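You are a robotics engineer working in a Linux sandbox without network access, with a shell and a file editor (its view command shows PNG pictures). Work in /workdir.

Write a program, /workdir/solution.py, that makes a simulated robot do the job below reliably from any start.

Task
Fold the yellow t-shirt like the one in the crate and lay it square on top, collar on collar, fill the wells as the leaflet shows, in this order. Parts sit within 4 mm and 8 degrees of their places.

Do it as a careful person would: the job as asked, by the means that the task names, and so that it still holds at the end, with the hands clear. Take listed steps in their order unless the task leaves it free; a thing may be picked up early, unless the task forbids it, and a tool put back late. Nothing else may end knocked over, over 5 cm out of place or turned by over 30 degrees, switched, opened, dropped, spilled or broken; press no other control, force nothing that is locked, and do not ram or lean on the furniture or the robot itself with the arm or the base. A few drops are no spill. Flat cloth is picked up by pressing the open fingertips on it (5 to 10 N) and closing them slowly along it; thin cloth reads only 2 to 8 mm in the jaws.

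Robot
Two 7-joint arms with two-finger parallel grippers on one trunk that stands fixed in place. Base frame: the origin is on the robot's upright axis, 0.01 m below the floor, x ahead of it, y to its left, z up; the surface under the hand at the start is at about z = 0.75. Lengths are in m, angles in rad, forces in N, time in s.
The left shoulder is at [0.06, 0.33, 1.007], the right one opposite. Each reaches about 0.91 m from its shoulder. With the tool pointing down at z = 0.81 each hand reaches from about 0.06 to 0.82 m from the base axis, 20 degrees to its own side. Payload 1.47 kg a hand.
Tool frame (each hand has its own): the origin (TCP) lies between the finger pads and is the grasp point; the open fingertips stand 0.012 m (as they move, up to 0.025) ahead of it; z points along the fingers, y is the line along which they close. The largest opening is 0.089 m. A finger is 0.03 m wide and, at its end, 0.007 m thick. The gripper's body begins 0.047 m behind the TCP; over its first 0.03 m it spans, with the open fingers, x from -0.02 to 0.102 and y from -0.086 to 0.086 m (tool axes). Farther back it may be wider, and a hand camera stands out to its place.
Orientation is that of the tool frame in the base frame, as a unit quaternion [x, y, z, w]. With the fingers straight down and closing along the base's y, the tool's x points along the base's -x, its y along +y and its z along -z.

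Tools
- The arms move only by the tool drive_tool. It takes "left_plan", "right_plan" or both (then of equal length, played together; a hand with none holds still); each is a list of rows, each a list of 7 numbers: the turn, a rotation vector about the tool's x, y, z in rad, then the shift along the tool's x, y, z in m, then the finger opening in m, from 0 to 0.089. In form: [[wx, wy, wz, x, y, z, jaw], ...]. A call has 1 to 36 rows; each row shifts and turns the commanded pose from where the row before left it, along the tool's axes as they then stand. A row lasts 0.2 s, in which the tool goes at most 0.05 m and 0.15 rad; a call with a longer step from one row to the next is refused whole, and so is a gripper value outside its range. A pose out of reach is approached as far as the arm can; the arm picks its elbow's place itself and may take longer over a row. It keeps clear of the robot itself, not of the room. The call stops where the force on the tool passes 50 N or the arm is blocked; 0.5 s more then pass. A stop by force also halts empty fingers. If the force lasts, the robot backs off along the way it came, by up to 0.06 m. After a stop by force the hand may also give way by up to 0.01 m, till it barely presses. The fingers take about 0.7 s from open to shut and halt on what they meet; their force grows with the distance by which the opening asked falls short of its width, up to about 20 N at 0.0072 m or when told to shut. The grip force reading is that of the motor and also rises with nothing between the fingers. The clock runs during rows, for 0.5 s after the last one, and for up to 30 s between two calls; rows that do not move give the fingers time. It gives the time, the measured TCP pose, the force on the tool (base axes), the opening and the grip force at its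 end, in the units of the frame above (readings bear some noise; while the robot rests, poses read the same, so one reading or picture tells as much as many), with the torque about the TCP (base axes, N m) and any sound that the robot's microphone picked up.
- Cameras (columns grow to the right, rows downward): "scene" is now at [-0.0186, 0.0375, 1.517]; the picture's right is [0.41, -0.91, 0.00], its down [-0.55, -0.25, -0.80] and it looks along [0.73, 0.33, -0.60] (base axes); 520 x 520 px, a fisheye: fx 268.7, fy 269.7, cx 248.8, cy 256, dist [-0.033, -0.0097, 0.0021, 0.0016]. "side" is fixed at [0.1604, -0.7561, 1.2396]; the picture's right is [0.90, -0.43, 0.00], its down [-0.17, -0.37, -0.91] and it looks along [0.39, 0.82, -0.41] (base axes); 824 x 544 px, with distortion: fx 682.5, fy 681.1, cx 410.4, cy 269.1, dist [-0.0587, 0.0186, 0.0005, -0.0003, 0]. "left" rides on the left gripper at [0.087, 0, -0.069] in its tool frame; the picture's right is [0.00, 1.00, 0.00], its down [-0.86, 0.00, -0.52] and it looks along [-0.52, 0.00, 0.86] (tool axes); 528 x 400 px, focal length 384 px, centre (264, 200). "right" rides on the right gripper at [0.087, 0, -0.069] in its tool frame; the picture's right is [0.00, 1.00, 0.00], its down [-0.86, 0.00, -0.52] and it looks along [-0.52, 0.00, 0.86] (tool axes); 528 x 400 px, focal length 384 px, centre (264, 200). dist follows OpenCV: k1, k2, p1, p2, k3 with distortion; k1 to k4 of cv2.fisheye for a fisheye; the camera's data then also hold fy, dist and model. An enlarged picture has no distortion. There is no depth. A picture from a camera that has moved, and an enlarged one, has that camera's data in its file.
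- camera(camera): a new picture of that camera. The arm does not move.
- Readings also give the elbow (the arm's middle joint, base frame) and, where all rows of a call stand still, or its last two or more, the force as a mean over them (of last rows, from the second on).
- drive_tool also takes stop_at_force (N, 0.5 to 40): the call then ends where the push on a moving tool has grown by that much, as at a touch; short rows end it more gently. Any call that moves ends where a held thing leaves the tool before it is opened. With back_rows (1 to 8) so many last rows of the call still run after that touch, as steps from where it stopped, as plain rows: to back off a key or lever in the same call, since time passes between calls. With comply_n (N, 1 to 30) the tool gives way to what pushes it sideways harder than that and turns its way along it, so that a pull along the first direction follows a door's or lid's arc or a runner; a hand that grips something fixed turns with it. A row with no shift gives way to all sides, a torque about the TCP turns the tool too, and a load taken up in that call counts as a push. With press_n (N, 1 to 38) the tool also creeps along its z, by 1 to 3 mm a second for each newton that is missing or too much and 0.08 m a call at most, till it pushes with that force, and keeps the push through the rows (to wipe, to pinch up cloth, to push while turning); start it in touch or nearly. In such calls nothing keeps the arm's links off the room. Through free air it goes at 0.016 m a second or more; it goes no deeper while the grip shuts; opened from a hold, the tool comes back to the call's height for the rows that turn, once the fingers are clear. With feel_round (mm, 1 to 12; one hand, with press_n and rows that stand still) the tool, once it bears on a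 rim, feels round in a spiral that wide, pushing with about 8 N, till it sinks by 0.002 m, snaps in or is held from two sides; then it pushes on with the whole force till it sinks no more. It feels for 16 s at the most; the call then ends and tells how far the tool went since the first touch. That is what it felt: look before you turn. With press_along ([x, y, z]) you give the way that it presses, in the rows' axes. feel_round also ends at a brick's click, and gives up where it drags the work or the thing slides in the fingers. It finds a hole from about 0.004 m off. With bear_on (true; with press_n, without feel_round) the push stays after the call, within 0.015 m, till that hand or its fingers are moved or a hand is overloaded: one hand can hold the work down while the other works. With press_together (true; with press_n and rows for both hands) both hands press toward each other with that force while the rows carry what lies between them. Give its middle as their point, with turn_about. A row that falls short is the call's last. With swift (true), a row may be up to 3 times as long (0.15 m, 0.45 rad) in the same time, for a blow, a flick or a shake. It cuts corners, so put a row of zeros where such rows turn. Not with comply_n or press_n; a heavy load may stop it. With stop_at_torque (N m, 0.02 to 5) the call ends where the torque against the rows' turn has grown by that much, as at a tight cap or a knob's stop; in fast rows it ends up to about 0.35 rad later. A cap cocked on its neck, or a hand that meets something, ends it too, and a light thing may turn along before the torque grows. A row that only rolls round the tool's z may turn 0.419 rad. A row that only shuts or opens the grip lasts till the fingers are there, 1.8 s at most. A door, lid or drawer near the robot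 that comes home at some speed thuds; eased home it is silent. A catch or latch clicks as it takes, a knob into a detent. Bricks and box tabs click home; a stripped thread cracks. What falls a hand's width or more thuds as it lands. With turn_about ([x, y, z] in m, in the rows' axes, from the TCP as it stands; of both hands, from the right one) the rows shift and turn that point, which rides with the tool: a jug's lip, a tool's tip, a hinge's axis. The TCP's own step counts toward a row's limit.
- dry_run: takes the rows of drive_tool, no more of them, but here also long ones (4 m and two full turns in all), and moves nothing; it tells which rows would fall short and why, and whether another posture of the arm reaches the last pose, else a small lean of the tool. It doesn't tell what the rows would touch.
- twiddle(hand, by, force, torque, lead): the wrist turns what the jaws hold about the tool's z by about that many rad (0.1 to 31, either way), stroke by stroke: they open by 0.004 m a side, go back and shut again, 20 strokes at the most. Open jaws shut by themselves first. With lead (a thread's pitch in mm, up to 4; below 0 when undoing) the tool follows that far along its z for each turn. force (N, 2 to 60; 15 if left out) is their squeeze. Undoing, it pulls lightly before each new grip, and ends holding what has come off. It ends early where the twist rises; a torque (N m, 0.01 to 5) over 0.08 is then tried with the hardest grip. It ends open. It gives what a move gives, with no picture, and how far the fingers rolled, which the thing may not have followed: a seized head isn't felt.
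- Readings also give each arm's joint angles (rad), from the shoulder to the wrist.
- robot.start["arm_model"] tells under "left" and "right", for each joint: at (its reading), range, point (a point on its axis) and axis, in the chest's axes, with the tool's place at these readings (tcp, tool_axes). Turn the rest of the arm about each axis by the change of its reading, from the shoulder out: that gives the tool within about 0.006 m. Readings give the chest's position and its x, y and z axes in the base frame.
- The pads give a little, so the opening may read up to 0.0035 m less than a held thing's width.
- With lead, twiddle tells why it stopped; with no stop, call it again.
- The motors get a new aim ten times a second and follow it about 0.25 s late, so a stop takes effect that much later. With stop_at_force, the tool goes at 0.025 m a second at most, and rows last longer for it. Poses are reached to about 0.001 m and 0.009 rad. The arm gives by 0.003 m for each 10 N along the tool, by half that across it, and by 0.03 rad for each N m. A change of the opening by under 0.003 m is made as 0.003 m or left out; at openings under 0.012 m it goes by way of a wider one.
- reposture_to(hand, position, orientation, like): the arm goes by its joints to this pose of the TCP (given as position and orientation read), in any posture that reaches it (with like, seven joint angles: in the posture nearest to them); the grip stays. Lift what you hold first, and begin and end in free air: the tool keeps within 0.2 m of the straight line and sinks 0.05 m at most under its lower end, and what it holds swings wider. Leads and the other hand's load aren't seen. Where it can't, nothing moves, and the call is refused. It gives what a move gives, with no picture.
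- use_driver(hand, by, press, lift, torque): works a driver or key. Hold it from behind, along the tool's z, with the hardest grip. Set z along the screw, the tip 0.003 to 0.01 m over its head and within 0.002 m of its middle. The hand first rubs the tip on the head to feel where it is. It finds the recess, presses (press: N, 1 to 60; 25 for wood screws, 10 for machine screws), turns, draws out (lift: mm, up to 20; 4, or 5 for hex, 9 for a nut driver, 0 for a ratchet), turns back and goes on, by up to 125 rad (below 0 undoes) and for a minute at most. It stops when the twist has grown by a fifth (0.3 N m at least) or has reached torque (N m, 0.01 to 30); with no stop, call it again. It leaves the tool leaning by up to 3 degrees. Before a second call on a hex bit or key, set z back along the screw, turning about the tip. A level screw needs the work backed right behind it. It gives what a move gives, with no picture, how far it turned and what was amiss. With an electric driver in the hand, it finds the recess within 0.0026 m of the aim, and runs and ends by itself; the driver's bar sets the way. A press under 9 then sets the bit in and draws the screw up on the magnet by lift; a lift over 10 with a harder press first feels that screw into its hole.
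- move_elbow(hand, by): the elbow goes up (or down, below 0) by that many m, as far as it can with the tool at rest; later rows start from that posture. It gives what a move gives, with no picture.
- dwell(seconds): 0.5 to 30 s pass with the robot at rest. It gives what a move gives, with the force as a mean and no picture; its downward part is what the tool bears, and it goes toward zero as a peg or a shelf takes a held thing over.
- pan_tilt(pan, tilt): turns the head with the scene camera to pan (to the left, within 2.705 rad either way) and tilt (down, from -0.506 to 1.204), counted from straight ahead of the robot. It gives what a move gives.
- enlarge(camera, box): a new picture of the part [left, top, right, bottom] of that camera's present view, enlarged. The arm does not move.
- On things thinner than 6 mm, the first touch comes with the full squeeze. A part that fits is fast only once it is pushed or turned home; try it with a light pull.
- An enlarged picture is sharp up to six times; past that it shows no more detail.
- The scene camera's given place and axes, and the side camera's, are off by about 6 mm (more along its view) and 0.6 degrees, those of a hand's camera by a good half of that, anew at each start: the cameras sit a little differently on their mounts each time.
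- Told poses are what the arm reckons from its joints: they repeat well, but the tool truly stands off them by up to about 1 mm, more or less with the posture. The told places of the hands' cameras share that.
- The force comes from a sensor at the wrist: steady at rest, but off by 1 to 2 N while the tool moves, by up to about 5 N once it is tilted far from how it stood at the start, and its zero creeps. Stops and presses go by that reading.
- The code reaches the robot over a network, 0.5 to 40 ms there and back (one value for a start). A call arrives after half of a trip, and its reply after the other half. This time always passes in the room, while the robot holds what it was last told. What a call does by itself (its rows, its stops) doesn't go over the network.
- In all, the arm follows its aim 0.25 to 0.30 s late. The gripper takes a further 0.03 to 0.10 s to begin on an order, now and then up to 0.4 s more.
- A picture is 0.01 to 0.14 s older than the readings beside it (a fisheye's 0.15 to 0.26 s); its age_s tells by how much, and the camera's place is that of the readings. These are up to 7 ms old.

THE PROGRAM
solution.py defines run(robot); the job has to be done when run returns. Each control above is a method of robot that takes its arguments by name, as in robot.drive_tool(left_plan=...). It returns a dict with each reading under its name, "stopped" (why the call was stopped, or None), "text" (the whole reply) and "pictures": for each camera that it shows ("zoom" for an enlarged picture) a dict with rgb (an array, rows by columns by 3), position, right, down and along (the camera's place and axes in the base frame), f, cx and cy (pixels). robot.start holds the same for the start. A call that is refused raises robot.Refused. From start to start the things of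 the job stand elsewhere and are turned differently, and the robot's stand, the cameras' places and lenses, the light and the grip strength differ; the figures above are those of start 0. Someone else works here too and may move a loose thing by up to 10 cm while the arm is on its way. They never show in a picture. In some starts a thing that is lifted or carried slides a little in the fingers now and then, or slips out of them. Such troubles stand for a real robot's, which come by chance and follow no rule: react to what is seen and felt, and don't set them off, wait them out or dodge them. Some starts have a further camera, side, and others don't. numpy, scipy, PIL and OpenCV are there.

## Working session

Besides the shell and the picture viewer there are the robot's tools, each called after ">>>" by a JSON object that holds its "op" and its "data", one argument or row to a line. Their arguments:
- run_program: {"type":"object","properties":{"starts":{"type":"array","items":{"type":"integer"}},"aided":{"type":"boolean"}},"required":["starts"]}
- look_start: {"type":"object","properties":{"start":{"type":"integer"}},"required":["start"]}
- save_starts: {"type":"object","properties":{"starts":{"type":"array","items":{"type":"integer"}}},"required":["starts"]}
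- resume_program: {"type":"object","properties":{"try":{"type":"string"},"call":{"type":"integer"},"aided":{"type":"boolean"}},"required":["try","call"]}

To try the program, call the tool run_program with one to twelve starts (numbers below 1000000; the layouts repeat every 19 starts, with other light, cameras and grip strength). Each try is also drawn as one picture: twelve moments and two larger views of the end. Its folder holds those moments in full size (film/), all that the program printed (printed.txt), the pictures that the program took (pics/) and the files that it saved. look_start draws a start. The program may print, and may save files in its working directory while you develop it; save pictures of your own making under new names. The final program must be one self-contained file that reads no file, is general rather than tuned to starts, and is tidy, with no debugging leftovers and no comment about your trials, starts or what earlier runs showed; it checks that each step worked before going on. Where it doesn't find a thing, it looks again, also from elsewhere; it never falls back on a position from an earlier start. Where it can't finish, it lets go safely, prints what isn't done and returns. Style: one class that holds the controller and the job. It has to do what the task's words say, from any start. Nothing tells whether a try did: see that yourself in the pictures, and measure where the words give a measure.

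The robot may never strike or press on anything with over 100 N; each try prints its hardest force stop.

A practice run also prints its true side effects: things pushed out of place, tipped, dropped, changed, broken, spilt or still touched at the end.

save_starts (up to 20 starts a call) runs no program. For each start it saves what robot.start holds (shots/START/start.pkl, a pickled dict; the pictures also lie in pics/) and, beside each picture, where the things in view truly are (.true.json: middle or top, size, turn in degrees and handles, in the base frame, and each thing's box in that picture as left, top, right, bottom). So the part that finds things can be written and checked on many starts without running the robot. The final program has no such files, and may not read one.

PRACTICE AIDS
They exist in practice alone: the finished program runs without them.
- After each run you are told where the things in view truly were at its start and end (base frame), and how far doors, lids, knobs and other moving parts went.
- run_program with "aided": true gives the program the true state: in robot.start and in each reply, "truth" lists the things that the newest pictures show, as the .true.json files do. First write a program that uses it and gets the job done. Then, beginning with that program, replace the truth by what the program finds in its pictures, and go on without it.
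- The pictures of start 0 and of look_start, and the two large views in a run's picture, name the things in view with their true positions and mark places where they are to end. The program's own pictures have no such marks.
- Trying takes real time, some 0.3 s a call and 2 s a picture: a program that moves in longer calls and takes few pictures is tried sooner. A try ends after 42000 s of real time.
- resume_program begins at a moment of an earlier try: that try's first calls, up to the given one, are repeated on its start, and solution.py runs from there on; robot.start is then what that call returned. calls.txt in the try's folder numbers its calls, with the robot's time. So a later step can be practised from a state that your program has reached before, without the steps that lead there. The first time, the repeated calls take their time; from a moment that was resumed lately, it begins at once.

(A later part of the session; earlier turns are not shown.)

```bash
cd /workdir && sed -n 330,720p solution.py
```

```text
        if slack < np.inf and not all(self.arrived(h, goal) for h, goal in goals.items()):
            self.move({h: [goal] for h, goal in goals.items()}, rest=1, slack=slack)

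    def raised(self, h, way, z):
        """A way point lifted to a least height, and drawn toward the shoulder so far that the elbow stays bent."""
        p = at(way[0][:2], max(way[0][2], z))
        return p - max(0.0, self.stretch(h, p, way[1]) - WRIST_REACH) * at(ray(self.bearing(h, p)), 0.0), *way[1:]

    def glide(self, goals, clear=0.17):
        low = {h: [self.raised(h, self.shifted(h, 0), clear)] for h in goals if self.pose(h)[0][2] < clear - 0.01}
        if low:
            self.move(low, 0.1, slack=0.05)
        ways = {}
        for h, (q, S, jaw) in goals.items():
            top = self.raised(h, (q, S), clear)[0]
            self.swing(h, self.raised(h, (q, S), 0.18))
            p, R = self.pose(h)
            a, b = self.yaw(h), self.yaw_of(h, q, S)
            leans = [(X * tool(y).inv()).as_rotvec() for X, y in ((R, a), (S, b))]
            middle = Rotation.from_rotvec(np.mean(leans, 0)) * tool((a + b) / 2)
            ways[h] = [((p + top) / 2, middle, jaw), (top, S, jaw), (q, S, jaw)]
        self.move(ways, 0.13, slack=np.inf)

    def rest_pose(self, h):
        out = SIDE[h] * 0.5 - self.axes.as_rotvec()[2]
        return at(self.shoulder(h)[:2] + 0.36 * ray(out), 0.33), tool(out, 0.2), WIDE

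    def park(self, *hands):
        self.glide({h: self.rest_pose(h) for h in hands})
        self.parked |= set(hands)

    # ------------------------------------------------------------------ pictures

    def picture(self, h):
        """A picture of a hand's camera, with what is needed to project into it."""
        shot = self.robot.camera(camera=h)['pictures'][h]
        return self.balanced(dict(hand=h, rgb=shot['rgb'], f=shot['f'], position=np.array(shot['position']),
                                  centre=np.array([shot['cx'], shot['cy']]) - 0.5,
                                  axes=np.array([shot['right'], shot['down'], shot['along']]).T))

    def balanced(self, shot):
        """Take the camera's colour cast out of a picture, going by how it has shown the open grey fingers."""
        greys = self.greys[shot['hand']]
        if self.jaw[shot['hand']] == WIDE:
            patch = grid([0.45, 0.32], [0.5, 0.44], 0.005).reshape(-1, 2)
            columns, rows = (np.concatenate([patch, patch * [-1, 1]]) * shot['f'] + shot['centre']).astype(int).T
            grey = shot['rgb'][rows, columns].mean(0) + 1
            greys.append(grey / grey[1])
        gain, level = [1.05, 1.0, 0.96] / np.median(greys, 0), shot['rgb'] / 255
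        level *= gain + np.maximum(1 - gain, 0) * level ** 6
        return dict(shot, rgb=np.clip(255 * level + 0.5, 0, 255).astype(np.uint8))

    def camera(self, shot):
        """Place and axes of a picture's camera, corrected for how it sits on its mount."""
        mount = self.mount[shot['hand']]
        axes = self.axes.inv().as_matrix() @ shot['axes'] @ Rotation.from_rotvec(mount[3:]).as_matrix()
        return self.local(shot['position'] + shot['axes'] @ mount[:3]), axes

    def project(self, shot, points):
        eye, axes = self.camera(shot)
        v = (points - eye) @ axes
        return (shot['f'] * v[..., :2] / np.maximum(v[..., 2:], 1e-3) + shot['centre']).astype(np.float32)

    def sight(self, shot, pixels):
        """The camera's place and the directions in which it sees these pixels."""
        eye, axes = self.camera(shot)
        v = at((pixels - shot['centre']) / shot['f'], 1.0) @ axes.T
        return eye, v / norm(v)[..., None]

    @staticmethod
    def unhidden(shot):
        """1 where the open fingers do not cover the picture."""
        seen = np.ones(shot['rgb'].shape[:2], np.float32)
        finger = np.array([[1.2, 0.8], [1.2, 0.6], [0.60, 0.10], [0.38, 0.10], [0.30, 0.34], [0.36, 0.8]])
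        for side in (1, -1):
            cv2.fillPoly(seen, [(finger * [side, 1] * shot['f'] + shot['centre']).astype(np.int32)], 0)
        return seen

    def sample(self, shot, image, points):
        """What an image made from this picture holds at a 2-D array of points."""
        return cv2.remap(image, self.project(shot, points), None, cv2.INTER_LINEAR)

    def view_pose(self, h, point, distance, yaw, slant, around):
        """The pose that looks at a point from as near to this slant as the arm allows."""
        for slant in sorted(np.arange(-0.3, 1.2, 0.02), key=lambda s: abs(s - slant)):
            swing = tilt(slant, self.bearing(h, point)) * tilt(around, self.bearing(h, point) + np.pi / 2)
            R = swing * tool(yaw, LENS_TILT)
            p = point + swing.apply(UP * distance) - R.apply(LENS)
            ahead = (p - R.apply(UP * WRIST) - self.shoulder(h))[:2] @ ray(self.bearing(h, point))
            if ahead > 0.16 and self.stretch(h, p, R) < WRIST_REACH - 0.015:
                break
        return p, R, WIDE

    def look(self, h, xy, distance, turn=0.0, slant=0.0, z=0.0, around=0.0):
        """Take a picture of a place, the camera's side turned by so much from straight away from the shoulder.
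        The view slants away from the shoulder, and by around to the left."""
        way = self.view_pose(h, at(xy, z), distance, self.bearing(h, xy) + turn, slant, around)
        self.travel({h: way}, slack=np.inf)
        self.go(h, self.shifted(h, 0))
        return self.picture(h)

    def look_around(self, point, distance):
        return [self.look(self.nearer(point), point[:2], distance, 0.0, slant, point[2], around)
                for slant, around in ((0.75, 0), (0.15, 0.55), (-0.3, 0), (0.15, -0.55))]

    def nearer(self, xy):
        return min(HANDS, key=lambda h: self.distance(h, xy))

    # ------------------------------------------------------------------ finding the bench, the crate and the parts

    def find_crate(self, shots, guess, span, turn, cell):
        levels = {RIM: outline(CRATE, CRATE_INSIDE), STRIP: outline(*(part.well for part in PARTS.values()))}
        return next(self.matches(shots, levels, guess, span, np.arange(-turn, turn + 1e-6, 8 * cell), cell))

    def search(self):
        """Look round with both hands until the crate shows. Gives its rough frame."""
        for h, bearings in (('right', (0.3, -0.3)), ('left', (-0.4, 0.1)), ('right', (0.8, -0.9)), ('left', (0.7, -0.9))):
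            for bearing in bearings:
                middle = self.shoulder(h)[:2] + 0.64 * ray(bearing)
                frame, score = self.find_crate([self.look(h, middle, 0.64, slant=0.3)], at(middle, 0.0), 0.35, 1.1, 0.003)
                if 0.17 < score < 0.4:
                    frame, score = self.find_crate([self.look(h, frame[:2], 0.6, slant=0.2)], frame, 0.1, 0.3, 0.003)
                if score > 0.3:
                    return frame
            self.park(h)
        raise RuntimeError('the crate is nowhere in sight')

    def find_front_edge(self, shots):
        """A frame on the bench's front edge, with x across it."""
        along = np.arange(-0.45, 0.45, 0.003)
        line = np.stack([0 * along, along], -1), 0 * along
        return next(self.matches(shots, {0.0: line}, np.zeros(3), (0.07, 0.002), np.arange(-0.1, 0.1, 0.004), 0.002))

    def rebase(self, frame, z=0.0):
        self.origin = self.origin + self.axes.apply(at(frame[:2], z))
        self.axes = self.axes * Rotation.from_euler('z', frame[2])

    def survey(self):
        """Find the crate, calibrate both hand cameras and set the bench frame."""
        self.park(*HANDS)
        crate = self.search()
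        self.rebase(at(outward(crate, [-0.28, CRATE[3] / 2]), crate[2]))
        self.park(*HANDS)
        shots, heights = [], []
        for h in HANDS:
            aim = np.array([0.16, np.clip(self.shoulder(h)[1], -0.27, 0.3)])
            views = [self.look(h, aim + offset, *view) for offset, *view in (
                ((0, 0), 0.58, 0, 0), ((0, 0.13), 0.45, 1.4, 0.1), ((0, 0), 0.3, 1.4, 0),
                ((0.1, 0), 0.45, 0, 0.45), ((0, 0), 0.3, -1.4, 0), ((0, -0.13), 0.45, -1.4, 0.1))]
            heights.append(self.calibrate(h, views, aim))
            shots += views
            self.park(h)
        self.rebase(np.zeros(3), min(np.mean(heights), min(heights) + 0.0015))
        edge, score = self.find_front_edge(shots)
        if score < 0.25:
            raise RuntimeError("the bench's edge does not show")
        self.rebase(edge)
        self.crate = np.array([0.28, -CRATE[3] / 2, 0.0])
        self.locate_crate()

    def locate_crate(self):
        h = self.nearer(self.crate)
        for turn, span in ((0.0, 0.12), (0.7, 0.3), (-0.7, 0.3)):
            shot = self.look(h, self.crate[:2] - [0.03, 0], 0.55, turn)
            frame, score = self.find_crate([shot], self.crate, span, 0.5, 0.003)
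            if score > 0.25:
                self.crate = self.find_crate([shot], frame, 0.012, 0.024, 0.001)[0]
                return
        raise RuntimeError('the crate is no longer in sight')

    def take_stock(self, mishaps=()):
        """See which parts sit in their wells, find the others, and stand up again any that has fallen."""
        self.done = [name for name in self.done if name not in PARTS or self.sits(name)]
        self.parts = {name: self.well(name) for name in PARTS if name in self.done}
        barred, self.ruled_out = [(self.crate, CRATE[2:])] + [(frame, (0.03,)) for frame in self.ruled_out], []
        for x, ys in ((0.1, (-0.45, -0.25, -0.05, 0.15)), (0.32, (-0.52, -0.36, -0.2, -0.04)), (0.14, (0.15, 0.4, 0.65)),
                      (0.04, (-0.55, -0.35, -0.15, 0.05))):
            if len(self.parts) < len(PARTS):
                shots = [self.look(self.nearer((x, y)), (x, y), 0.45, slant=0.4) for y in ys]
                for name in set(PARTS) - set(self.parts):
                    frame = self.find_standing(name, shots, [x + 0.06, np.mean(ys)], (0.2, np.ptp(ys) / 2 + 0.15))
                    if frame is not None and all(beyond(*place, frame[:2]) > 0 for place in barred):
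                        self.parts[name] = frame
        for name in PARTS:
            if name not in self.parts:
                self.recover(name, *self.find_fallen(name, mishaps))

    def find_fallen(self, name, mishaps):
        """Look for a part's colours, first where things went wrong, and then closely at what shows them.
        Gives the part's middle and its turn."""
        fits, enough = [(0.0,)], 0.08 if len(PARTS[name].size) == 1 else 0.15
        for xy in [*mishaps, (0.2, -0.36), (0.2, -0.1), (0.2, 0.2), (0.2, 0.5)]:
            for place in islice(self.sightings(name, self.look_around(at(xy, RIM), 0.45)), 4):
                views = self.look_around(place, 0.31)
                fits.append(self.fit_part(name, views, self.fit_part(name, views, place)[1]))
                if fits[-1][0] > enough + 0.1:
                    break
            score, *pose = max(fits, key=lambda fit: fit[0])
            if score > enough:
                return pose
        raise RuntimeError('the %s is nowhere in sight' % name)

    def triangulate(self, shots, pixels, valid, slack):
        """Where features (pixels per picture) lie, and by what angles their lines of sight miss them."""
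        eyes, lines = map(np.array, zip(*(self.sight(s, p) for s, p in zip(shots, pixels))))
        eyes = eyes + slack
        across = (np.eye(3) - lines[..., None] * lines[..., None, :]) * valid[..., None, None]
        points = np.linalg.solve(across.sum(0), np.einsum('snij,sj->ni', across, eyes)[..., None])[..., 0]
        away = points - eyes[:, None]
        return points, np.einsum('snij,snj->sni', across, away / norm(away)[..., None])[valid]

    def calibrate(self, h, shots, middle):
        """Work out how a hand's camera sits on its mount. Gives the height at which it sees the bench top."""
        cell = 0.0012
        XY = grid(middle - 0.3, middle + 0.3, cell)
        maps, seen = [], []
        for shot in shots:
            grey = np.log(self.sample(shot, shot['rgb'], at(XY, 0.01)).sum(-1, dtype=np.float32) + 30)
            grey = cv2.GaussianBlur(grey, (0, 0), 1.0) - cv2.GaussianBlur(grey, (0, 0), 5)
            grey /= np.sqrt(cv2.GaussianBlur(grey ** 2, (0, 0), 8)) + 0.01
            maps.append(np.clip(128 + 50 * grey, 0, 255).astype(np.uint8))
            seen.append(cv2.erode((self.sample(shot, self.unhidden(shot), at(XY, 0.01)) > 0.99).astype(np.uint8), disc(16)))
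        first = cv2.goodFeaturesToTrack(maps[0], 700, 0.02, 10, mask=seen[0], blockSize=11)
        tracks, valid = [], []
        for image, shown in zip(maps, seen):
            there, found, error = cv2.calcOpticalFlowPyrLK(maps[0], image, first, None, winSize=(23, 23), maxLevel=2)
            back = cv2.calcOpticalFlowPyrLK(image, maps[0], there, None, winSize=(23, 23), maxLevel=2)[0]
            shown = cv2.remap(shown, there, None, cv2.INTER_NEAREST)
            valid.append(((found > 0) & (shown > 0) & (error < 22) & (norm(back - first) < 0.4))[:, 0])
            tracks.append(XY[0, 0] + cell * there[:, 0, ::-1])
        keep = np.sum(valid, 0) >= 3
        if keep.sum() < 25:
            raise RuntimeError('the %s camera shows too little detail' % h)
        valid = np.array(valid)[:, keep]
        pixels = [self.project(shot, at(track[keep], 0.01)) for shot, track in zip(shots, tracks)]
        scatter = np.array([0.003, 0.003, 0.007] + [0.006] * 3 + [0.0008] * 3 * len(shots))

        def scene(x):
            self.mount[h], slack = np.split(x * scatter, [6])
            return self.triangulate(shots, pixels, valid, slack.reshape(-1, 3))

        best = least_squares(lambda x: np.append(scene(x)[1] / 0.0007, x), 0 * scatter, loss='soft_l1', f_scale=1.5).x
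        heights = scene(best)[0][:, 2]
        crowd = (abs(heights - heights[:, None]) < 0.002).sum(1)
        lowest = heights[crowd > 0.5 * crowd.max()].min()
        return np.median(heights[abs(heights - lowest - 0.001) < 0.004])

    def edge_map(self, shots, XY, z):
        """The edges that the pictures show at height z, as vectors at twice their angle."""
        total, count = 0.0, 0.0
        for shot in shots:
            image = cv2.GaussianBlur(shot['rgb'].astype(np.float32), (0, 0), 0.5)
            image = cv2.GaussianBlur(np.log(self.sample(shot, image, at(XY, z)) + 25), (0, 0), 0.7)
            edge = ((np.gradient(image, axis=0) + 1j * np.gradient(image, axis=1)) ** 2).mean(-1)
            seen = cv2.erode(self.sample(shot, self.unhidden(shot), at(XY, z)), disc(3)) > 0.99
            total = total + seen * edge / (abs(edge) + 0.06 * np.sqrt(abs(edge)) + 1e-9)
            count = count + seen
        return np.dstack([total.real, total.imag]).astype(np.float32) / np.maximum(count, 1, dtype=np.float32)[..., None]

    def matches(self, shots, levels, guess, span, turns=(0.0,), cell=0.001):
        """Frames near guess in which outlines, {height: outline}, lie on edges, best first, with scores up to 1."""
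        extent = int(max(norm(points).max() for points, _ in levels.values()) / cell) + 2
        reach = (extent + 4) * cell + np.asarray(span)
        XY = grid(guess[:2] - reach, guess[:2] + reach, cell)
        levels = [(self.edge_map(shots, XY, z), *shape) for z, shape in levels.items()]

        def everywhere(turn, edges, points, normals):
            kernel = np.zeros((2 * extent + 1, 2 * extent + 1, 2), np.float32)
            index = np.round(outward(np.array([extent, extent, turn]), points / cell)).astype(int)
            np.add.at(kernel, tuple(index.T), ray(2 * (normals + turn)) / len(points))
            return sum(cv2.filter2D(edges[..., k], -1, kernel[..., k], borderType=cv2.BORDER_CONSTANT) for k in (0, 1))

        def around(places, turn, edges, points, normals):
            index = (places[:, None] + outward(np.array([0, 0, turn]), points) - XY[0, 0]) / cell
            found = cv2.remap(edges, index[..., ::-1].astype(np.float32), None, cv2.INTER_CUBIC)
            return (found * ray(2 * (normals + turn))).sum(-1).mean(-1)

        table = np.array([np.mean([everywhere(guess[2] + turn, *level) for level in levels], 0) for turn in turns])
        table[:, (abs(XY - guess[:2]) > span).any(-1)] = -1
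        while table.max() > -1:
            k, i, j = np.unravel_index(table.argmax(), table.shape)
            table[:, norm(XY - XY[i, j]) < 0.012] = -1
            places = XY[i, j] + grid([-1.5, -1.5], [1.6, 1.6], 0.15).reshape(-1, 2) * cell
            fine = guess[2] + turns[k] + (np.linspace(-1, 1, 15) * (turns[1] - turns[0]) if len(turns) > 1 else np.zeros(1))
            scores = np.array([np.mean([around(places, turn, *level) for level in levels], 0) for turn in fine])
            k, i = np.unravel_index(scores.argmax(), scores.shape)
            yield np.array([*places[i], fine[k]]), scores.max()

    def tops(self, name, shots, near, span, base=0.0):
        """Frames in which the pictures show the top of a part standing at height base, best first, with their scores."""
        part = PARTS[name]
        turns = np.arange(0, np.pi, 0.1) if len(part.size) > 1 else (0.0,)
        return self.matches(shots, {base + part.height: outline((0, 0, *part.top))}, at(near[:2], 0.0), span, turns)

    def find_top(self, name, shots, near, base=0.0):
        frame, score = next(self.tops(name, shots, near, 0.02, base))
        return frame if score > 0.4 else None

    def layers(self, name, shots):
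        """Each picture with what tells a part in it: brightness, what is not hidden, and the masks of its colours."""
        return [(shot, cv2.GaussianBlur(np.dstack([np.log(shot['rgb'] + np.float32(25)), self.unhidden(shot),
                                                   *map(colours(shot['rgb']).get, LEAVES | PARTS[name].bands)]), (0, 0), 0.7))
                for shot in shots]

    def likeness(self, name, layers, middles, turns, blur):
        """How well a part in each of many poses fits the edges and the colours of the pictures."""
        part, axes, tally = PARTS[name], turns.as_matrix(), 0.0
        ring, normals, top, _ = (a[::2] for size in (part.size, part.top) for a in outline((0, 0, *size)))
        posts, half = ring if len(part.size) == 1 else np.sign(ring) * part.size / 2, part.height / 2
        for shot, image in layers:
            def seen(points):
                return self.sample(shot, image, middles[:, None] + points @ axes.swapaxes(1, 2))

            eye = (self.camera(shot)[0] - middles)[:, None] @ axes
            facing = np.maximum(((eye[..., :2] - ring) * ray(normals)).sum(-1) / norm(eye), 0)
            aside = (eye[..., 0] * posts[:, 1] - eye[..., 1] * posts[:, 0]) / norm(eye[..., :2] - posts)
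            sides = at(posts[np.stack([aside.argmin(1), aside.argmax(1)] * 12, 1)], np.linspace(-0.9, 0.6, 24) * half)
            edge = np.concatenate([sides, at(ring, -half) + 0 * eye, at(top, half) + 0 * eye], 1)
            shown = np.concatenate([facing >= 0, (facing > 0) | (eye[..., 2] < -half), (facing > 0) | (eye[..., 2] > half)], 1)
            across = np.cross(edge - eye, np.concatenate([[UP] * 24, *[at(ray(normals + np.pi / 2), 0.0)] * 2]))
            outer, inner = (seen(edge + side * blur * across / norm(across)[..., None]) for side in (1, -1))
            terms = [(1 - 0.25 / (0.25 + norm((outer - inner)[..., :3])), shown * (outer[..., 3] * inner[..., 3] > 0.98))]
            for k, band in enumerate((LEAVES | part.bands).values()):
                wall = seen(at(np.tile(ring, (5, 1)), np.linspace(*band, 5).repeat(24) * part.height - half))
                terms.append((wall[..., 4 + k], wall[..., 3] * np.tile(facing, 5)))
            if len(part.size) > 1:      # a carton's ends have the colour of its sides
                end = seen(at(0.6 * top, half) * np.where(UP, np.sign(eye), 1))
                terms[-1] = np.concatenate([terms[-1], (end[..., -1], end[..., 3] * abs(eye[..., 2]) / norm(eye))], -1)
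            tally = tally + np.array([((value * weight).sum(1), weight.sum(1) + 0.5) for value, weight in terms])
        edges, leaves, *tints = tally[:, 0] / tally[:, 1]
        enough = np.minimum(tally[0, 1] / 100, 1)
        return enough * edges ** 3 * (1 + leaves) * np.exp(np.log(np.add(tints, 0.03)).mean(0))

    def find_standing(self, name, shots, near, span):
        """The frame in which the pictures show a part standing on the bench, or None."""
        frames, scores = map(np.array, zip(*islice(self.tops(name, shots, near, span), 12)))
        scores *= self.likeness(name, self.layers(name, shots), at(frames[:, :2], PARTS[name].height / 2),
                                Rotation.from_rotvec(frames[:, 2:] * UP), 0.003)
        return frames[scores.argmax()] if scores.max() > (0.02 if len(PARTS[name].size) == 1 else 0.06) else None

    def fit_part(self, name, shots, near):
        """How well a part fits the pictures near a point, however it lies, with its middle and its turn."""
        layers, chance, found = self.layers(name, shots), np.random.default_rng(0), {}
        for tipped in (0.0, 0.9, np.pi / 2):
            middles = near + chance.normal(0, [0.008, 0.008, 0.015], (1000, 3))
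            turns = Rotation.from_euler('zxz', chance.normal([0, tipped, 0], [9, 0.15, 9], (1000, 3)))
            for spread in np.geomspace(0.005, 0.0004, 16):
                scores = self.likeness(name, layers, middles, turns, 0.0015 + spread) * (turns.apply(UP)[:, 2] > -0.6)
                best = np.argsort(-scores)[:30].repeat(8)
                found[tipped] = scores[best[0]], middles[best[0]], turns[best[0]]
                flips = Rotation.from_euler('zx', np.pi * (chance.random((len(best), 2)) < 0.1) * [0.5, 1])
                middles = middles[best] + chance.normal(0, 0.8 * spread, (len(best), 3))
                turns = turns[best] * flips * Rotation.from_rotvec(chance.normal(0, 30 * spread, (len(best), 3)))
        return max(found.values(), key=lambda fit: fit[0])

    def sightings(self, name, shots):
        """Points over the bench at which all pictures that show them have a part's colours, likeliest first."""
        XY = grid([0.0, -0.62], [0.5, 0.7], 0.007)
        places = np.concatenate([at(XY, z) for z in np.arange(0.02, 0.1, 0.01)])
        total, count = 0.0, 0.0
        for shot in shots:
            masks = colours(cv2.GaussianBlur(shot['rgb'], (0, 0), 1.0))
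            spread = 0.015 * shot['f'] / self.camera(shot)[0][2]
            tint = np.mean([np.log(cv2.GaussianBlur(masks[colour].astype(np.float32), (0, 0), spread) + 0.001) for colour in PARTS[name].bands], 0)
            seen = self.sample(shot, self.unhidden(shot), places) > 0.99
            total, count = total + seen * self.sample(shot, tint, places), count + seen
        tint = np.where(count > 2, np.exp(total / np.maximum(count, 1)), 0.0).ravel()
        places, least = places.reshape(-1, 3), max(0.015, 0.3 * tint.max())
        while tint.max() > least:
            yield places[tint.argmax()]
            tint[norm(places - places[tint.argmax()]) < 0.05] = 0

    # ------------------------------------------------------------------ handling the parts and the crate

    def well(self, name):
        return at(outward(self.crate, PARTS[name].well[:2]), self.crate[2])

    def pile(self):
        return at(outward(self.crate, PILE[:2]), self.crate[2])

    def standing(self, but=None):
        """Frame, footprint and height of each part."""
        return [(frame, PARTS[name].size, PARTS[name].height + FLOOR * (name in self.done))
                for name, frame in self.parts.items() if name != but]

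    def obstacles(self, but=None):
        """Frame, footprint and height of everything on the bench."""
        things = [(self.crate, CRATE[2:], RIM), (self.pile(), np.add(PILE[2:], 0.02), PILE_TOP + 0.035 * ('shirt' in self.done))]
        if self.cloth is not None and but != 'shirt':
            things.append((*self.box(self.bench[self.cloth]), 0.08))
        return things + self.standing(but)
```

```bash
cd /workdir && sed -n 720,1080p solution.py
```

```text
        return things + self.standing(but)

    def clearance(self, way, things):
        """The least distance between the gripper at a way point and the bench or these obstacles."""
        p, R, jaw = way
        hull = [(x, side * (jaw / 2 + y), z) for x in (-0.016, 0, 0.016) for side in (1, -1)
                for y, z in ((0, self.tip(jaw)), (0.008, self.tip(jaw)), (0.014, 0), (0.024, -0.022), (0.041, -0.047))]
        hull += [(x, y, z) for y in (-0.04, 0, 0.04)
                 for x, z in ((-0.02, -0.047), (0.04, -0.047), (0.102, -0.047), (0.115, -0.075), (-0.04, -0.08), (-0.045, -0.12))]
        hull = p + R.apply(hull)
        return np.min([hull[:, 2]] + [np.maximum(beyond(frame, size, hull[:, :2]), hull[:, 2] - top) for frame, size, top in things])

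    def grip_way(self, name, xy, base, yaw, lean, play):
        """The way point that has the fingers round the upper end of a part standing at xy."""
        part = PARTS[name]
        R = tool(yaw, lean)
        pads = self.tips_at(xy, base + max(part.height - 0.04, 0.029), R, part.size[-1])[0] + R.apply(UP * 0.006)
        return at(xy, pads[2]) - R.apply(UP * 0.006), R, min(part.size[-1] + play, WIDE)

    def plan_grip(self, name, goal, base):
        """The hand, the lean, and the tool's headings at a part and at its goal that suit best, or None."""
        plans, things = [], self.obstacles(name)
        for h in HANDS:
            for lean in np.arange(0, 1.1, 0.1):
                ends = []
                for frame, z, play in ((self.parts[name], 0.0, 0.022), (goal, base, 0.01)):
                    options = [(9.0, 0.0)]
                    for yaw in frame[2] + np.arange(0, 6.28, np.pi / (1 if len(PARTS[name].size) > 1 else 12)):
                        turn = abs(wrap(yaw - self.bearing(h, frame)))
                        way = self.grip_way(name, frame[:2], z, yaw, lean, play)
                        if turn < 2.3 and self.stretch(h, *way[:2]) < WRIST_REACH - 0.008:
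                            options.append((0.1 * turn + 150 * max(0.0, (0.001 if z else 0.008) - self.clearance(way, things)), yaw))
                    ends.append(min(options))
                plans.append((ends[0][0] + ends[1][0] + lean + self.distance(h, goal), h, lean, ends[0][1], ends[1][1]))
        return min(plans)[1:] if min(plans)[0] < 4 else None

    def confirm(self, name, shots, within):
        """The frame in which close pictures show a part, if that is near enough to where it was."""
        frame = self.find_top(name, shots, self.parts[name])
        if frame is None:
            self.ruled_out.append(self.parts[name])
        if frame is None or norm(frame[:2] - self.parts[name][:2]) > within:
            raise RuntimeError('the %s is not where it was' % name)
        return frame

    def pick(self, name, h, yaw, lean):
        """Close a hand on a part, after a last look from just above it."""
        p, R, _ = self.grip_way(name, self.parts[name][:2], 0.0, yaw, lean, 0.022)
        self.travel({h: (p + UP * 0.1, R, WIDE)})
        self.confirm(name, [self.picture(h)], 0.005)
        self.grasp(name, h, p, R, PARTS[name].size[-1])

    def grasp(self, name, h, p, R, width):
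        self.go(h, (p + UP * 0.045, R, width + 0.022))
        if self.go(h, (p, R, width + 0.022), stop_at_force=4) or not self.arrived(h, (p, R)):
            raise RuntimeError('the fingers do not get round the ' + name)
        self.go(h, (p, R, width + 0.006), (p, R, width - 0.005), rest=1)
        if abs(self.width(h) - width) > 0.004:
            raise RuntimeError('the %s is not in the fingers' % name)
        self.holding.add(h)

    def route(self, name, h, start, goal):
        """Points, with heights, that take a part to its goal as low as may be within the reach of a hand."""
        vias = np.vstack([grid([0.03, -0.53], [0.42, 0.64], 0.02).reshape(-1, 2), (start + goal) / 2])
        vias = vias[norm(vias - self.shoulder(h)[:2]) <= max(0.72, self.distance(h, start), self.distance(h, goal))]
        share = np.linspace(0, 1, 60)[:, None, None]
        path = np.concatenate([start + share * (vias - start), vias + share * (goal - vias)])
        room = norm(PARTS[name].size) / 2 + 0.015
        tops = np.max([(top + 0.006) * (beyond(frame, size, path) < room) for frame, size, top in self.obstacles(name)], 0)
        best = np.argmin(8 * tops.max(0) + norm(vias - start) + norm(vias - goal) + 0.01 * norm(vias - vias[-1]))
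        path, tops = path[:, best], tops[:, best]
        steps = np.unique(np.cumsum(norm(np.diff(path, axis=0))) // 0.02, return_index=True)[1]
        return at(path, (tops - 2 * norm(path - path[:, None])).max(1) + 0.013)[[*steps, -1]]

    def carry(self, name, h, goal, yaws, lean, higher=0.0):
        start = self.parts[name][:2]
        path = self.route(name, h, start, goal[:2])
        ends = (self.bearing(h, xy) + wrap(yaw - self.bearing(h, xy)) for xy, yaw in zip((start, goal), yaws))
        self.go(h, *(self.grip_way(name, p[:2], p[2] + higher, yaw, lean, -0.005) for p, yaw in zip(path, np.linspace(*ends, len(path)))), step=0.03)

    def seat(self, name, h, goal, yaw, lean):
        """Lower the held part into its well; where it meets the edge, try again a little to the side."""
        def way(offset, z):
            return self.grip_way(name, goal[:2] + offset, z, yaw, lean, -0.005)

        def height():
            return self.pose(h)[0][2] - way(0, 0.0)[0][2]

        rings = [0.0014 * ring * ray(yaw + np.pi * (i // 2 / (3 * ring) + i % 2 + 1)) for ring in (1, 2) for i in range(6 * ring)]
        jams = 0
        for offset in [np.zeros(2)] + rings:
            self.go(h, way(offset, STRIP + 0.006), rest=1)
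            if not self.go(h, way(offset, STRIP - 0.007), step=0.0012, stop_at_force=2.5) or height() < STRIP - 0.004:
                self.go(h, way(offset, FLOOR - 0.003), step=0.002, stop_at_force=7)
                if height() < STRIP - 0.009:
                    return True
                jams += 1
            blocked = height() > STRIP + 0.003
            self.go(h, way(offset, max(height(), STRIP) + 0.006))
            if blocked or jams == 3:
                break
        return False

    def release(self, h, play):
        self.holding.discard(h)
        self.go(h, self.shifted(h, 0, min(self.width(h) + play, WIDE)), rest=1)
        self.go(h, self.shifted(h, UP * 0.06), step=0.03, slack=np.inf)

    def set_down(self, name, h, goal, way):
        p, R, jaw = way
        self.go(h, (p + UP * 0.018, R, jaw), step=0.03)
        self.go(h, (p - UP * 0.005, R, jaw), step=0.002, stop_at_force=3)
        self.parts[name] = goal
        self.release(h, 0.014)

    def awkwardness(self, h, way, things):
        """How badly a way point suits an arm, for its reach, the turn of its wrist and the room round the gripper."""
        p, R, _ = way
        ahead = (p - R.apply(UP * WRIST) - self.shoulder(h))[:2] @ ray(self.bearing(h, p))
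        turn = abs(self.yaw_of(h, p, R) - self.bearing(h, p))
        short = self.stretch(h, p, R) - WRIST_REACH + 0.01, 0.18 - ahead, turn - 2.7, 0.002 - self.clearance(way, things)
        return 150 * np.maximum(short, 0).sum() + 0.03 * turn ** 2 + 1 + R.apply(UP)[2] + abs(R.apply([0, 1, 0])[2])

    def plan_recovery(self, name, middle, turn, goal):
        """The hand, the width to grip, and way points to take a fallen part and to put it down at a goal:
        upright or, if the arm cannot turn it so far, on its side."""
        part, things, plans = PARTS[name], self.obstacles(name), []

        def way(middle, turn, yaw, lean, width):
            R, up = turn * tool(yaw, lean), max(part.height / 2 - 0.03, 0.004) * np.clip(4 * np.cos(lean) + 0.7, 0, 1)
            return middle + turn.apply(UP * up) - R.apply(UP * 0.006), R, width + 0.02

        for h, lean, across in product(HANDS, np.arange(-2.4, 2.5, 0.12), range(len(part.size))):
            width, depth = part.size[across - 1], part.size[across]
            takes, puts = [], []
            for yaw, lift in product(np.arange(0, 6.28, np.pi / (1 if len(part.size) > 1 else 24)), (0, 0.005, 0.01, 0.014)):
                take = way(middle + UP * lift, turn, yaw + across * np.pi / 2, lean, width)
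                if take[1].apply(UP)[2] < -0.35:
                    takes.append((self.awkwardness(h, take, things) + 40 * lift, take))
            for yaw, tipped in product(self.bearing(h, goal) + np.arange(-2.4, 2.5, 0.3), (0, 0.13, 0.26, np.pi / 2)):
                z = (part.height * np.cos(tipped) + depth * np.sin(tipped)) / 2
                put = way(at(goal[:2], z), tilt(-tipped * np.sign(lean), yaw), yaw, lean, width)
                if put[1].apply(UP)[2] < -0.35:
                    lengthwise = (tipped > 1) * abs(np.cos(yaw - self.bearing(h, goal)))
                    puts.append((self.awkwardness(h, put, things) + min(2 * tipped, 1.5) + lengthwise, put))
            if takes and puts:
                (cost, take), (more, put) = (min(options, key=lambda option: option[0]) for options in (takes, puts))
                plans.append((cost + more, h, width, take, put))
        cost, *plan = min(plans, key=lambda plan: plan[0])
        if cost > 4:
            raise RuntimeError('there is no way to grip the ' + name)
        return plan

    def recover(self, name, middle, turn):
        """Take a part from however it lies or stands and set it upright on a free spot."""
        self.parts[name] = at(middle[:2], heading(turn.apply([1, 0, 0])))
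        foot, upright = middle - UP * PARTS[name].height / 2, turn.apply(UP)[2] > 0.99
        if upright and norm(foot - at(self.well(name)[:2], FLOOR)) < 0.004:
            self.done.append(name)
        elif not upright or foot[2] > 0.006 or beyond(self.crate, CRATE[2:], foot[:2]) < 0:
            goal = self.free_spot(name, (0.05, middle[1]))
            h, width, (p, R, _), (q, S, _) = self.plan_recovery(name, middle, turn, goal)
            self.travel({h: (p + UP * 0.1, R, WIDE)})
            self.grasp(name, h, p, R, width)
            self.go(h, self.shifted(h, UP * 0.09), step=0.02)
            self.travel({h: (q + UP * 0.03, S, self.jaw[h])})
            self.set_down(name, h, goal, (q, S, self.jaw[h]))
            if (S * R.inv() * turn).apply(UP)[2] < 0.5:
                raise RuntimeError('the %s still lies on its side' % name)

    def intrusion(self, name, points):
        """How far a part standing at these points reaches into the room that the shirt and the crate need."""
        rooms = [(np.array([0.3, self.line + 0.06, 0.0]), (0.8, 0.88))]
        for a, b in pairwise(self.berths.values()):
            rooms += [(frame, np.add(CRATE[2:], 0.016)) for frame in np.linspace(a, b, 4)[1:] if norm(a - b) > 0]
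        return norm(PARTS[name].size) / 2 - np.min([beyond(frame, size, points) for frame, size in rooms], 0)

    def free_spot(self, name, near, lasting=True):
        """A place on the bench for a part that is clear of everything and, if it is to last, of the work to come."""
        spots = grid([0.05, -0.53], [0.36, 0.74], 0.01).reshape(-1, 2)
        room = np.min([beyond(frame, size, spots) for frame, size, _ in self.obstacles(name)], 0)
        cost = norm(spots - near) - 30 * np.minimum(room, 0.062)
        cost += 100 * np.maximum(self.intrusion(name, spots), -0.01) if lasting and 'shirt' not in self.done else 0.0
        cost += 10 * np.min([[max(0.78, self.distance(h, spot), self.distance(h, self.parts[name])) for spot in spots] for h in HANDS], 0)
        return at(spots[cost.argmin()], 0.0)

    def plan_move(self, name, goal, base):
        """Like plan_grip; where no grip serves both ends, the part is first set down between the arms."""
        if self.plan_grip(name, goal, base) is None:
            between = self.free_spot(name, (0.05, np.mean([self.shoulder(h)[1] for h in HANDS])), lasting=False)
            if self.plan_grip(name, between, 0.0):
                self.move_part(name, between)
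        plan = self.plan_grip(name, goal, base)
        if plan is None:
            raise RuntimeError('there is no way to grip the ' + name)
        return plan

    def move_part(self, name, goal=None):
        """One attempt to take a part to a place on the bench or, without one, into its well."""
        base = FLOOR if goal is None else 0.0
        h = self.plan_move(name, self.well(name) if base else goal, base)[0]
        if base:
            goal = self.locate_well(name, h)
        views = [self.look(h, self.parts[name][:2], 0.27, turn, 0.25, PARTS[name].height) for turn in (1.2, -1.2)]
        self.parts[name] = self.confirm(name, views, 0.03)
        h, lean, *yaws = self.plan_move(name, goal, base)
        frame = self.parts[name]
        self.pick(name, h, yaws[0], lean)
        self.carry(name, h, goal, yaws, lean)
        if not base:
            return self.set_down(name, h, goal, self.grip_way(name, goal[:2], 0.0, yaws[1], lean, -0.005))
        if not self.seat(name, h, goal, yaws[1], lean):
            self.parts[name] = goal
            self.put_back(name, h, frame, yaws, lean)
            raise RuntimeError('the %s does not go into its well' % name)
        self.release(h, 0.011)

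    def put_back(self, name, h, frame, yaws, lean):
        """Take the held part back to the bench: away from its edge, as it may hang askew, or else to its former frame."""
        spot = self.free_spot(name, outward(self.crate, [-0.1, -0.25]))
        if self.awkwardness(h, self.grip_way(name, spot[:2], 0.0, yaws[1], lean, 0.014), self.obstacles(name)) < 1:
            frame, yaws = spot, (yaws[1], yaws[1])
        self.carry(name, h, frame, yaws[::-1], lean, 0.015)
        self.set_down(name, h, frame, self.grip_way(name, frame[:2], 0.0, yaws[0], lean, -0.005))

    def locate_well(self, name, h):
        for _ in range(2):
            shots = [self.look(h, self.well(name)[:2], 0.3, turn, 0.0, STRIP) for turn in (1.2, -1.2)]
            empty = [other for other in PARTS if other not in self.done][:2]
            wells = outline(*((*np.subtract(PARTS[other].well[:2], PARTS[name].well[:2]), *PARTS[other].well[2:]) for other in empty))
            frame, score = next(self.matches(shots, {STRIP: wells}, self.well(name), 0.01, cell=0.0007))
            if score > 0.35:
                self.crate = self.crate + frame - self.well(name)
                return frame
            self.locate_crate()
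        raise RuntimeError('the well of the %s does not show' % name)

    def sits(self, name):
        """Whether a part is seen to stand on the floor of its well."""
        well = self.well(name)
        shots = [self.look(self.nearer(well), well[:2], 0.27, turn, slant, FLOOR + PARTS[name].height) for turn, slant in ((0.6, 0), (0, 0.6))]
        frame = self.find_top(name, shots, well, FLOOR)
        return frame is not None and norm(frame[:2] - well[:2]) < 0.005

    def wall_grip(self, h, place, yaw, frames):
        """Way points that have a hand on a place of the crate's wall with the crate in each of these frames, or None."""
        for lean in np.arange(0, 1.0, 0.05):
            ways = [self.tips_at(outward(frame, place), 0.013, tool(frame[2] + yaw, lean), 0.0) for frame in frames]
            if max(self.stretch(h, *way[:2]) for way in ways) < WRIST_REACH - 0.008:
                return ways if min(self.clearance((p, R, 0.024), self.standing()) for p, R, _ in ways) > 0.004 else None
        return None

    def crate_grip(self, goal):
        """The hand on the wall, and way points from where the crate is toward a goal, as far as the hands reach."""
        hole, way = PARTS['coffee tin'].well, goal - self.crate
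        near, left = np.add(CRATE[2:], CRATE_INSIDE[2:]) / [-4, 4]
        for share in np.arange(1, min(0.9, 0.03 / norm(way[:2])), -0.1):
            frames = self.crate, self.crate + share * way
            ways = dict(left=self.wall_grip('left', (hole[0], left), 0.0, frames),
                        right=[self.tips_at(outward(frame, hole[:2]), 0.014, tool(frame[2]), 0.026) for frame in frames])
            reached = ways['left'] and max(self.stretch('right', *pin[:2]) for pin in ways['right']) < WRIST_REACH
            if reached and 'coffee tin' not in self.done:
                return 'left', ways
        for y, h in product((-0.02, 0.03, -0.06, 0.08, 0.13), HANDS):
            grip = ((0.0, left), 0.0) if abs(way[1]) > 0.5 * abs(way[0]) else ((near, y), -OUTWARD[h])
            ways = self.wall_grip(h, *grip, (self.crate, self.crate + min(1.0, 0.07 / norm(way[:2])) * way))
            if ways:
                return h, {h: ways}
        raise RuntimeError('the crate is out of reach')

    def slide_crate(self, goal):
        """Slide the crate to a frame, with one hand on its wall and, if they can, the fingers of the other in an empty well."""
        for _ in range(7):
            if norm(self.crate[:2] - goal[:2]) < 0.012:
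                return
            h, ways = self.crate_grip(goal)
            self.travel({k: (w[0][0] + UP * 0.035, w[0][1], 0.024 if k == h else 0.014) for k, w in ways.items()})
            if self.move({k: [(*w[0][:2], self.jaw[k])] for k, w in ways.items()}, 0.004, stop_at_force=5):
                raise RuntimeError('the fingers do not get a hold on the crate')
            self.move({k: w[:1] for k, w in ways.items()}, rest=1)
            if not 0.004 < self.width(h) < 0.012:
                raise RuntimeError("the crate's wall is not in the fingers")
            stuck = self.move({k: w[1:] for k, w in ways.items()}, stop_at_force=18)
            self.move({k: [self.shifted(k, UP * z, 0.022) for z in (0, 0, 0.05)] for k in ways}, 0.03)
            self.crate = self.crate + at((self.pose(h)[0] - ways[h][0][0])[:2], 0.0)
            self.locate_crate()
            if stuck:
                break
        raise RuntimeError('the crate does not slide')

    # ------------------------------------------------------------------ seeing the shirt

    def cloth_in(self, shots):
        """Mask of the largest piece of shirt that the pictures show on the bench, or None. Glare beside yellow counts as yellow."""
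        votes, count, places = 0.0, 0.0, at(self.bench, 0.005)
        for shot in shots:
            tint = colours(cv2.GaussianBlur(shot['rgb'], (0, 0), 0.8))
            yellow, glare = (self.sample(shot, tint[name].astype(np.float32), places) for name in ('yellow', 'glare'))
            seen = self.sample(shot, self.unhidden(shot), places) > 0.99
            votes = votes + seen * (yellow + glare * (cv2.blur(yellow, (41, 41)) > 0.05) * (self.bench[..., 0] < HEM))
            count = count + seen
        mask = (votes > 0.6 * count) & (self.bench[..., 0] > 0) & (beyond(self.crate, CRATE[2:], self.bench) > 0.012)
        pieces = blobs(cv2.morphologyEx(mask.astype(np.uint8), cv2.MORPH_OPEN, disc(1)))
        return binary_fill_holes(pieces[0]) if pieces and pieces[0].sum() * CELL ** 2 > 0.012 else None

    def observe(self, middle, distance=0.6):
        """Map the shirt on the bench from two sides. Gives the points that it covers."""
        aims = [np.add(middle, [0, side * 0.2 * distance]) for side in (1, -1)]
        self.shots = [self.look('left', aim, distance, -self.bearing('left', aim)) for aim in aims]
        cloth = self.cloth_in(self.shots)
        if cloth is None:
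            raise RuntimeError('the shirt is nowhere in sight')
        self.cloth = cloth
        return self.bench[cloth]

    def print_shows(self, point):
        """Whether the head sees the shirt's print near a point."""
        point = self.axes.apply(point) + self.origin
        way = point - [0, 0, 1.52]
        self.robot.pan_tilt(pan=heading(way), tilt=float(np.arctan2(-way[2], norm(way[:2]))))
        shot = self.robot.enlarge(camera='scene', box=[205, 205, 305, 305])['pictures']['zoom']
        v = np.array([shot['right'], shot['down'], shot['along']]) @ (point - shot['position'])
        tint = colours(cv2.GaussianBlur(shot['rgb'], (0, 0), 1.5))
        near = norm((np.argwhere(tint['red'] | tint['green'])[:, ::-1] - [shot['cx'], shot['cy']]) * v[2] / shot['f'] - v[:2]) < 0.07
        return near.sum() * (v[2] / shot['f']) ** 2 > 0.0001

    def tints(self, places, plain):
        """Where among places the last pictures show the shirt's yellow and its print's red, going by a plain part of it.
        Where the sun bleaches the picture, yellow cannot be told from wood and is left out."""
        rgb = np.array([cv2.GaussianBlur(self.sample(shot, shot['rgb'], places), (0, 0), 1) for shot in self.shots])
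        seen = np.array([cv2.erode(self.sample(shot, self.unhidden(shot), places), disc(3)) > 0.99 for shot in self.shots])
        yellow, red = (np.log(rgb + 4.0) @ weights for weights in ([-1.5, 2.5, -1], [1, -1.2, 0.2]))
        clear = seen & (rgb[..., 2] < 160)
        return (((yellow > np.median([0.37, *yellow[plain & clear]]) - 0.2) & clear).any(0),
                ((red > np.median(red[plain & seen]) + 0.24) & seen).any(0))

    def face_up(self):
        """Whether the last pictures show the print on the shirt."""
        inner = cv2.erode(self.cloth.astype(np.uint8), disc(10)) > 0
        return self.tints(at(self.bench, 0.005), inner)[1][inner].sum() > BERRIES

    def find_packet(self):
        """The frame of the folded shirt."""
        self.folded = False
        cloth = self.observe((0.16, self.fold_line), 0.45)
        frame, size = self.box(cloth)
        if abs(size - PILE[2:]).max() > 0.04 or len(cloth) * CELL ** 2 < 0.82 * np.prod(size):
            raise RuntimeError('the halves do not lie on each other')
        self.folded = True
        return frame

    def inspect_pile(self):
        """How far the cloth passes the pile's edges, [[far, left], [near, right]], and the points of its print's red."""
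        pile, z, XY = self.pile(), PILE_TOP + 0.014, grid([-0.22, -0.22], [0.22, 0.22], CELL)
        self.shots = [self.look(self.nearer(pile), pile[:2], 0.45, turn, 0.0, z) for turn in (0.6, -0.6)]
        yellow, red = self.tints(at(outward(pile, XY), z), norm(XY) < 0.09)
        yellow |= beyond(np.zeros(3), PILE[2:], XY) < -0.01
        cloth = XY[blobs(cv2.morphologyEx(yellow.astype(np.uint8), cv2.MORPH_OPEN, disc(2)))[0]]
        berries = XY[red & (norm(XY) < 0.08)]
        over = np.array([cloth.max(0), -cloth.min(0)]) - np.divide(PILE[2:], 2) - 1.5 * CELL
        return over, berries
```

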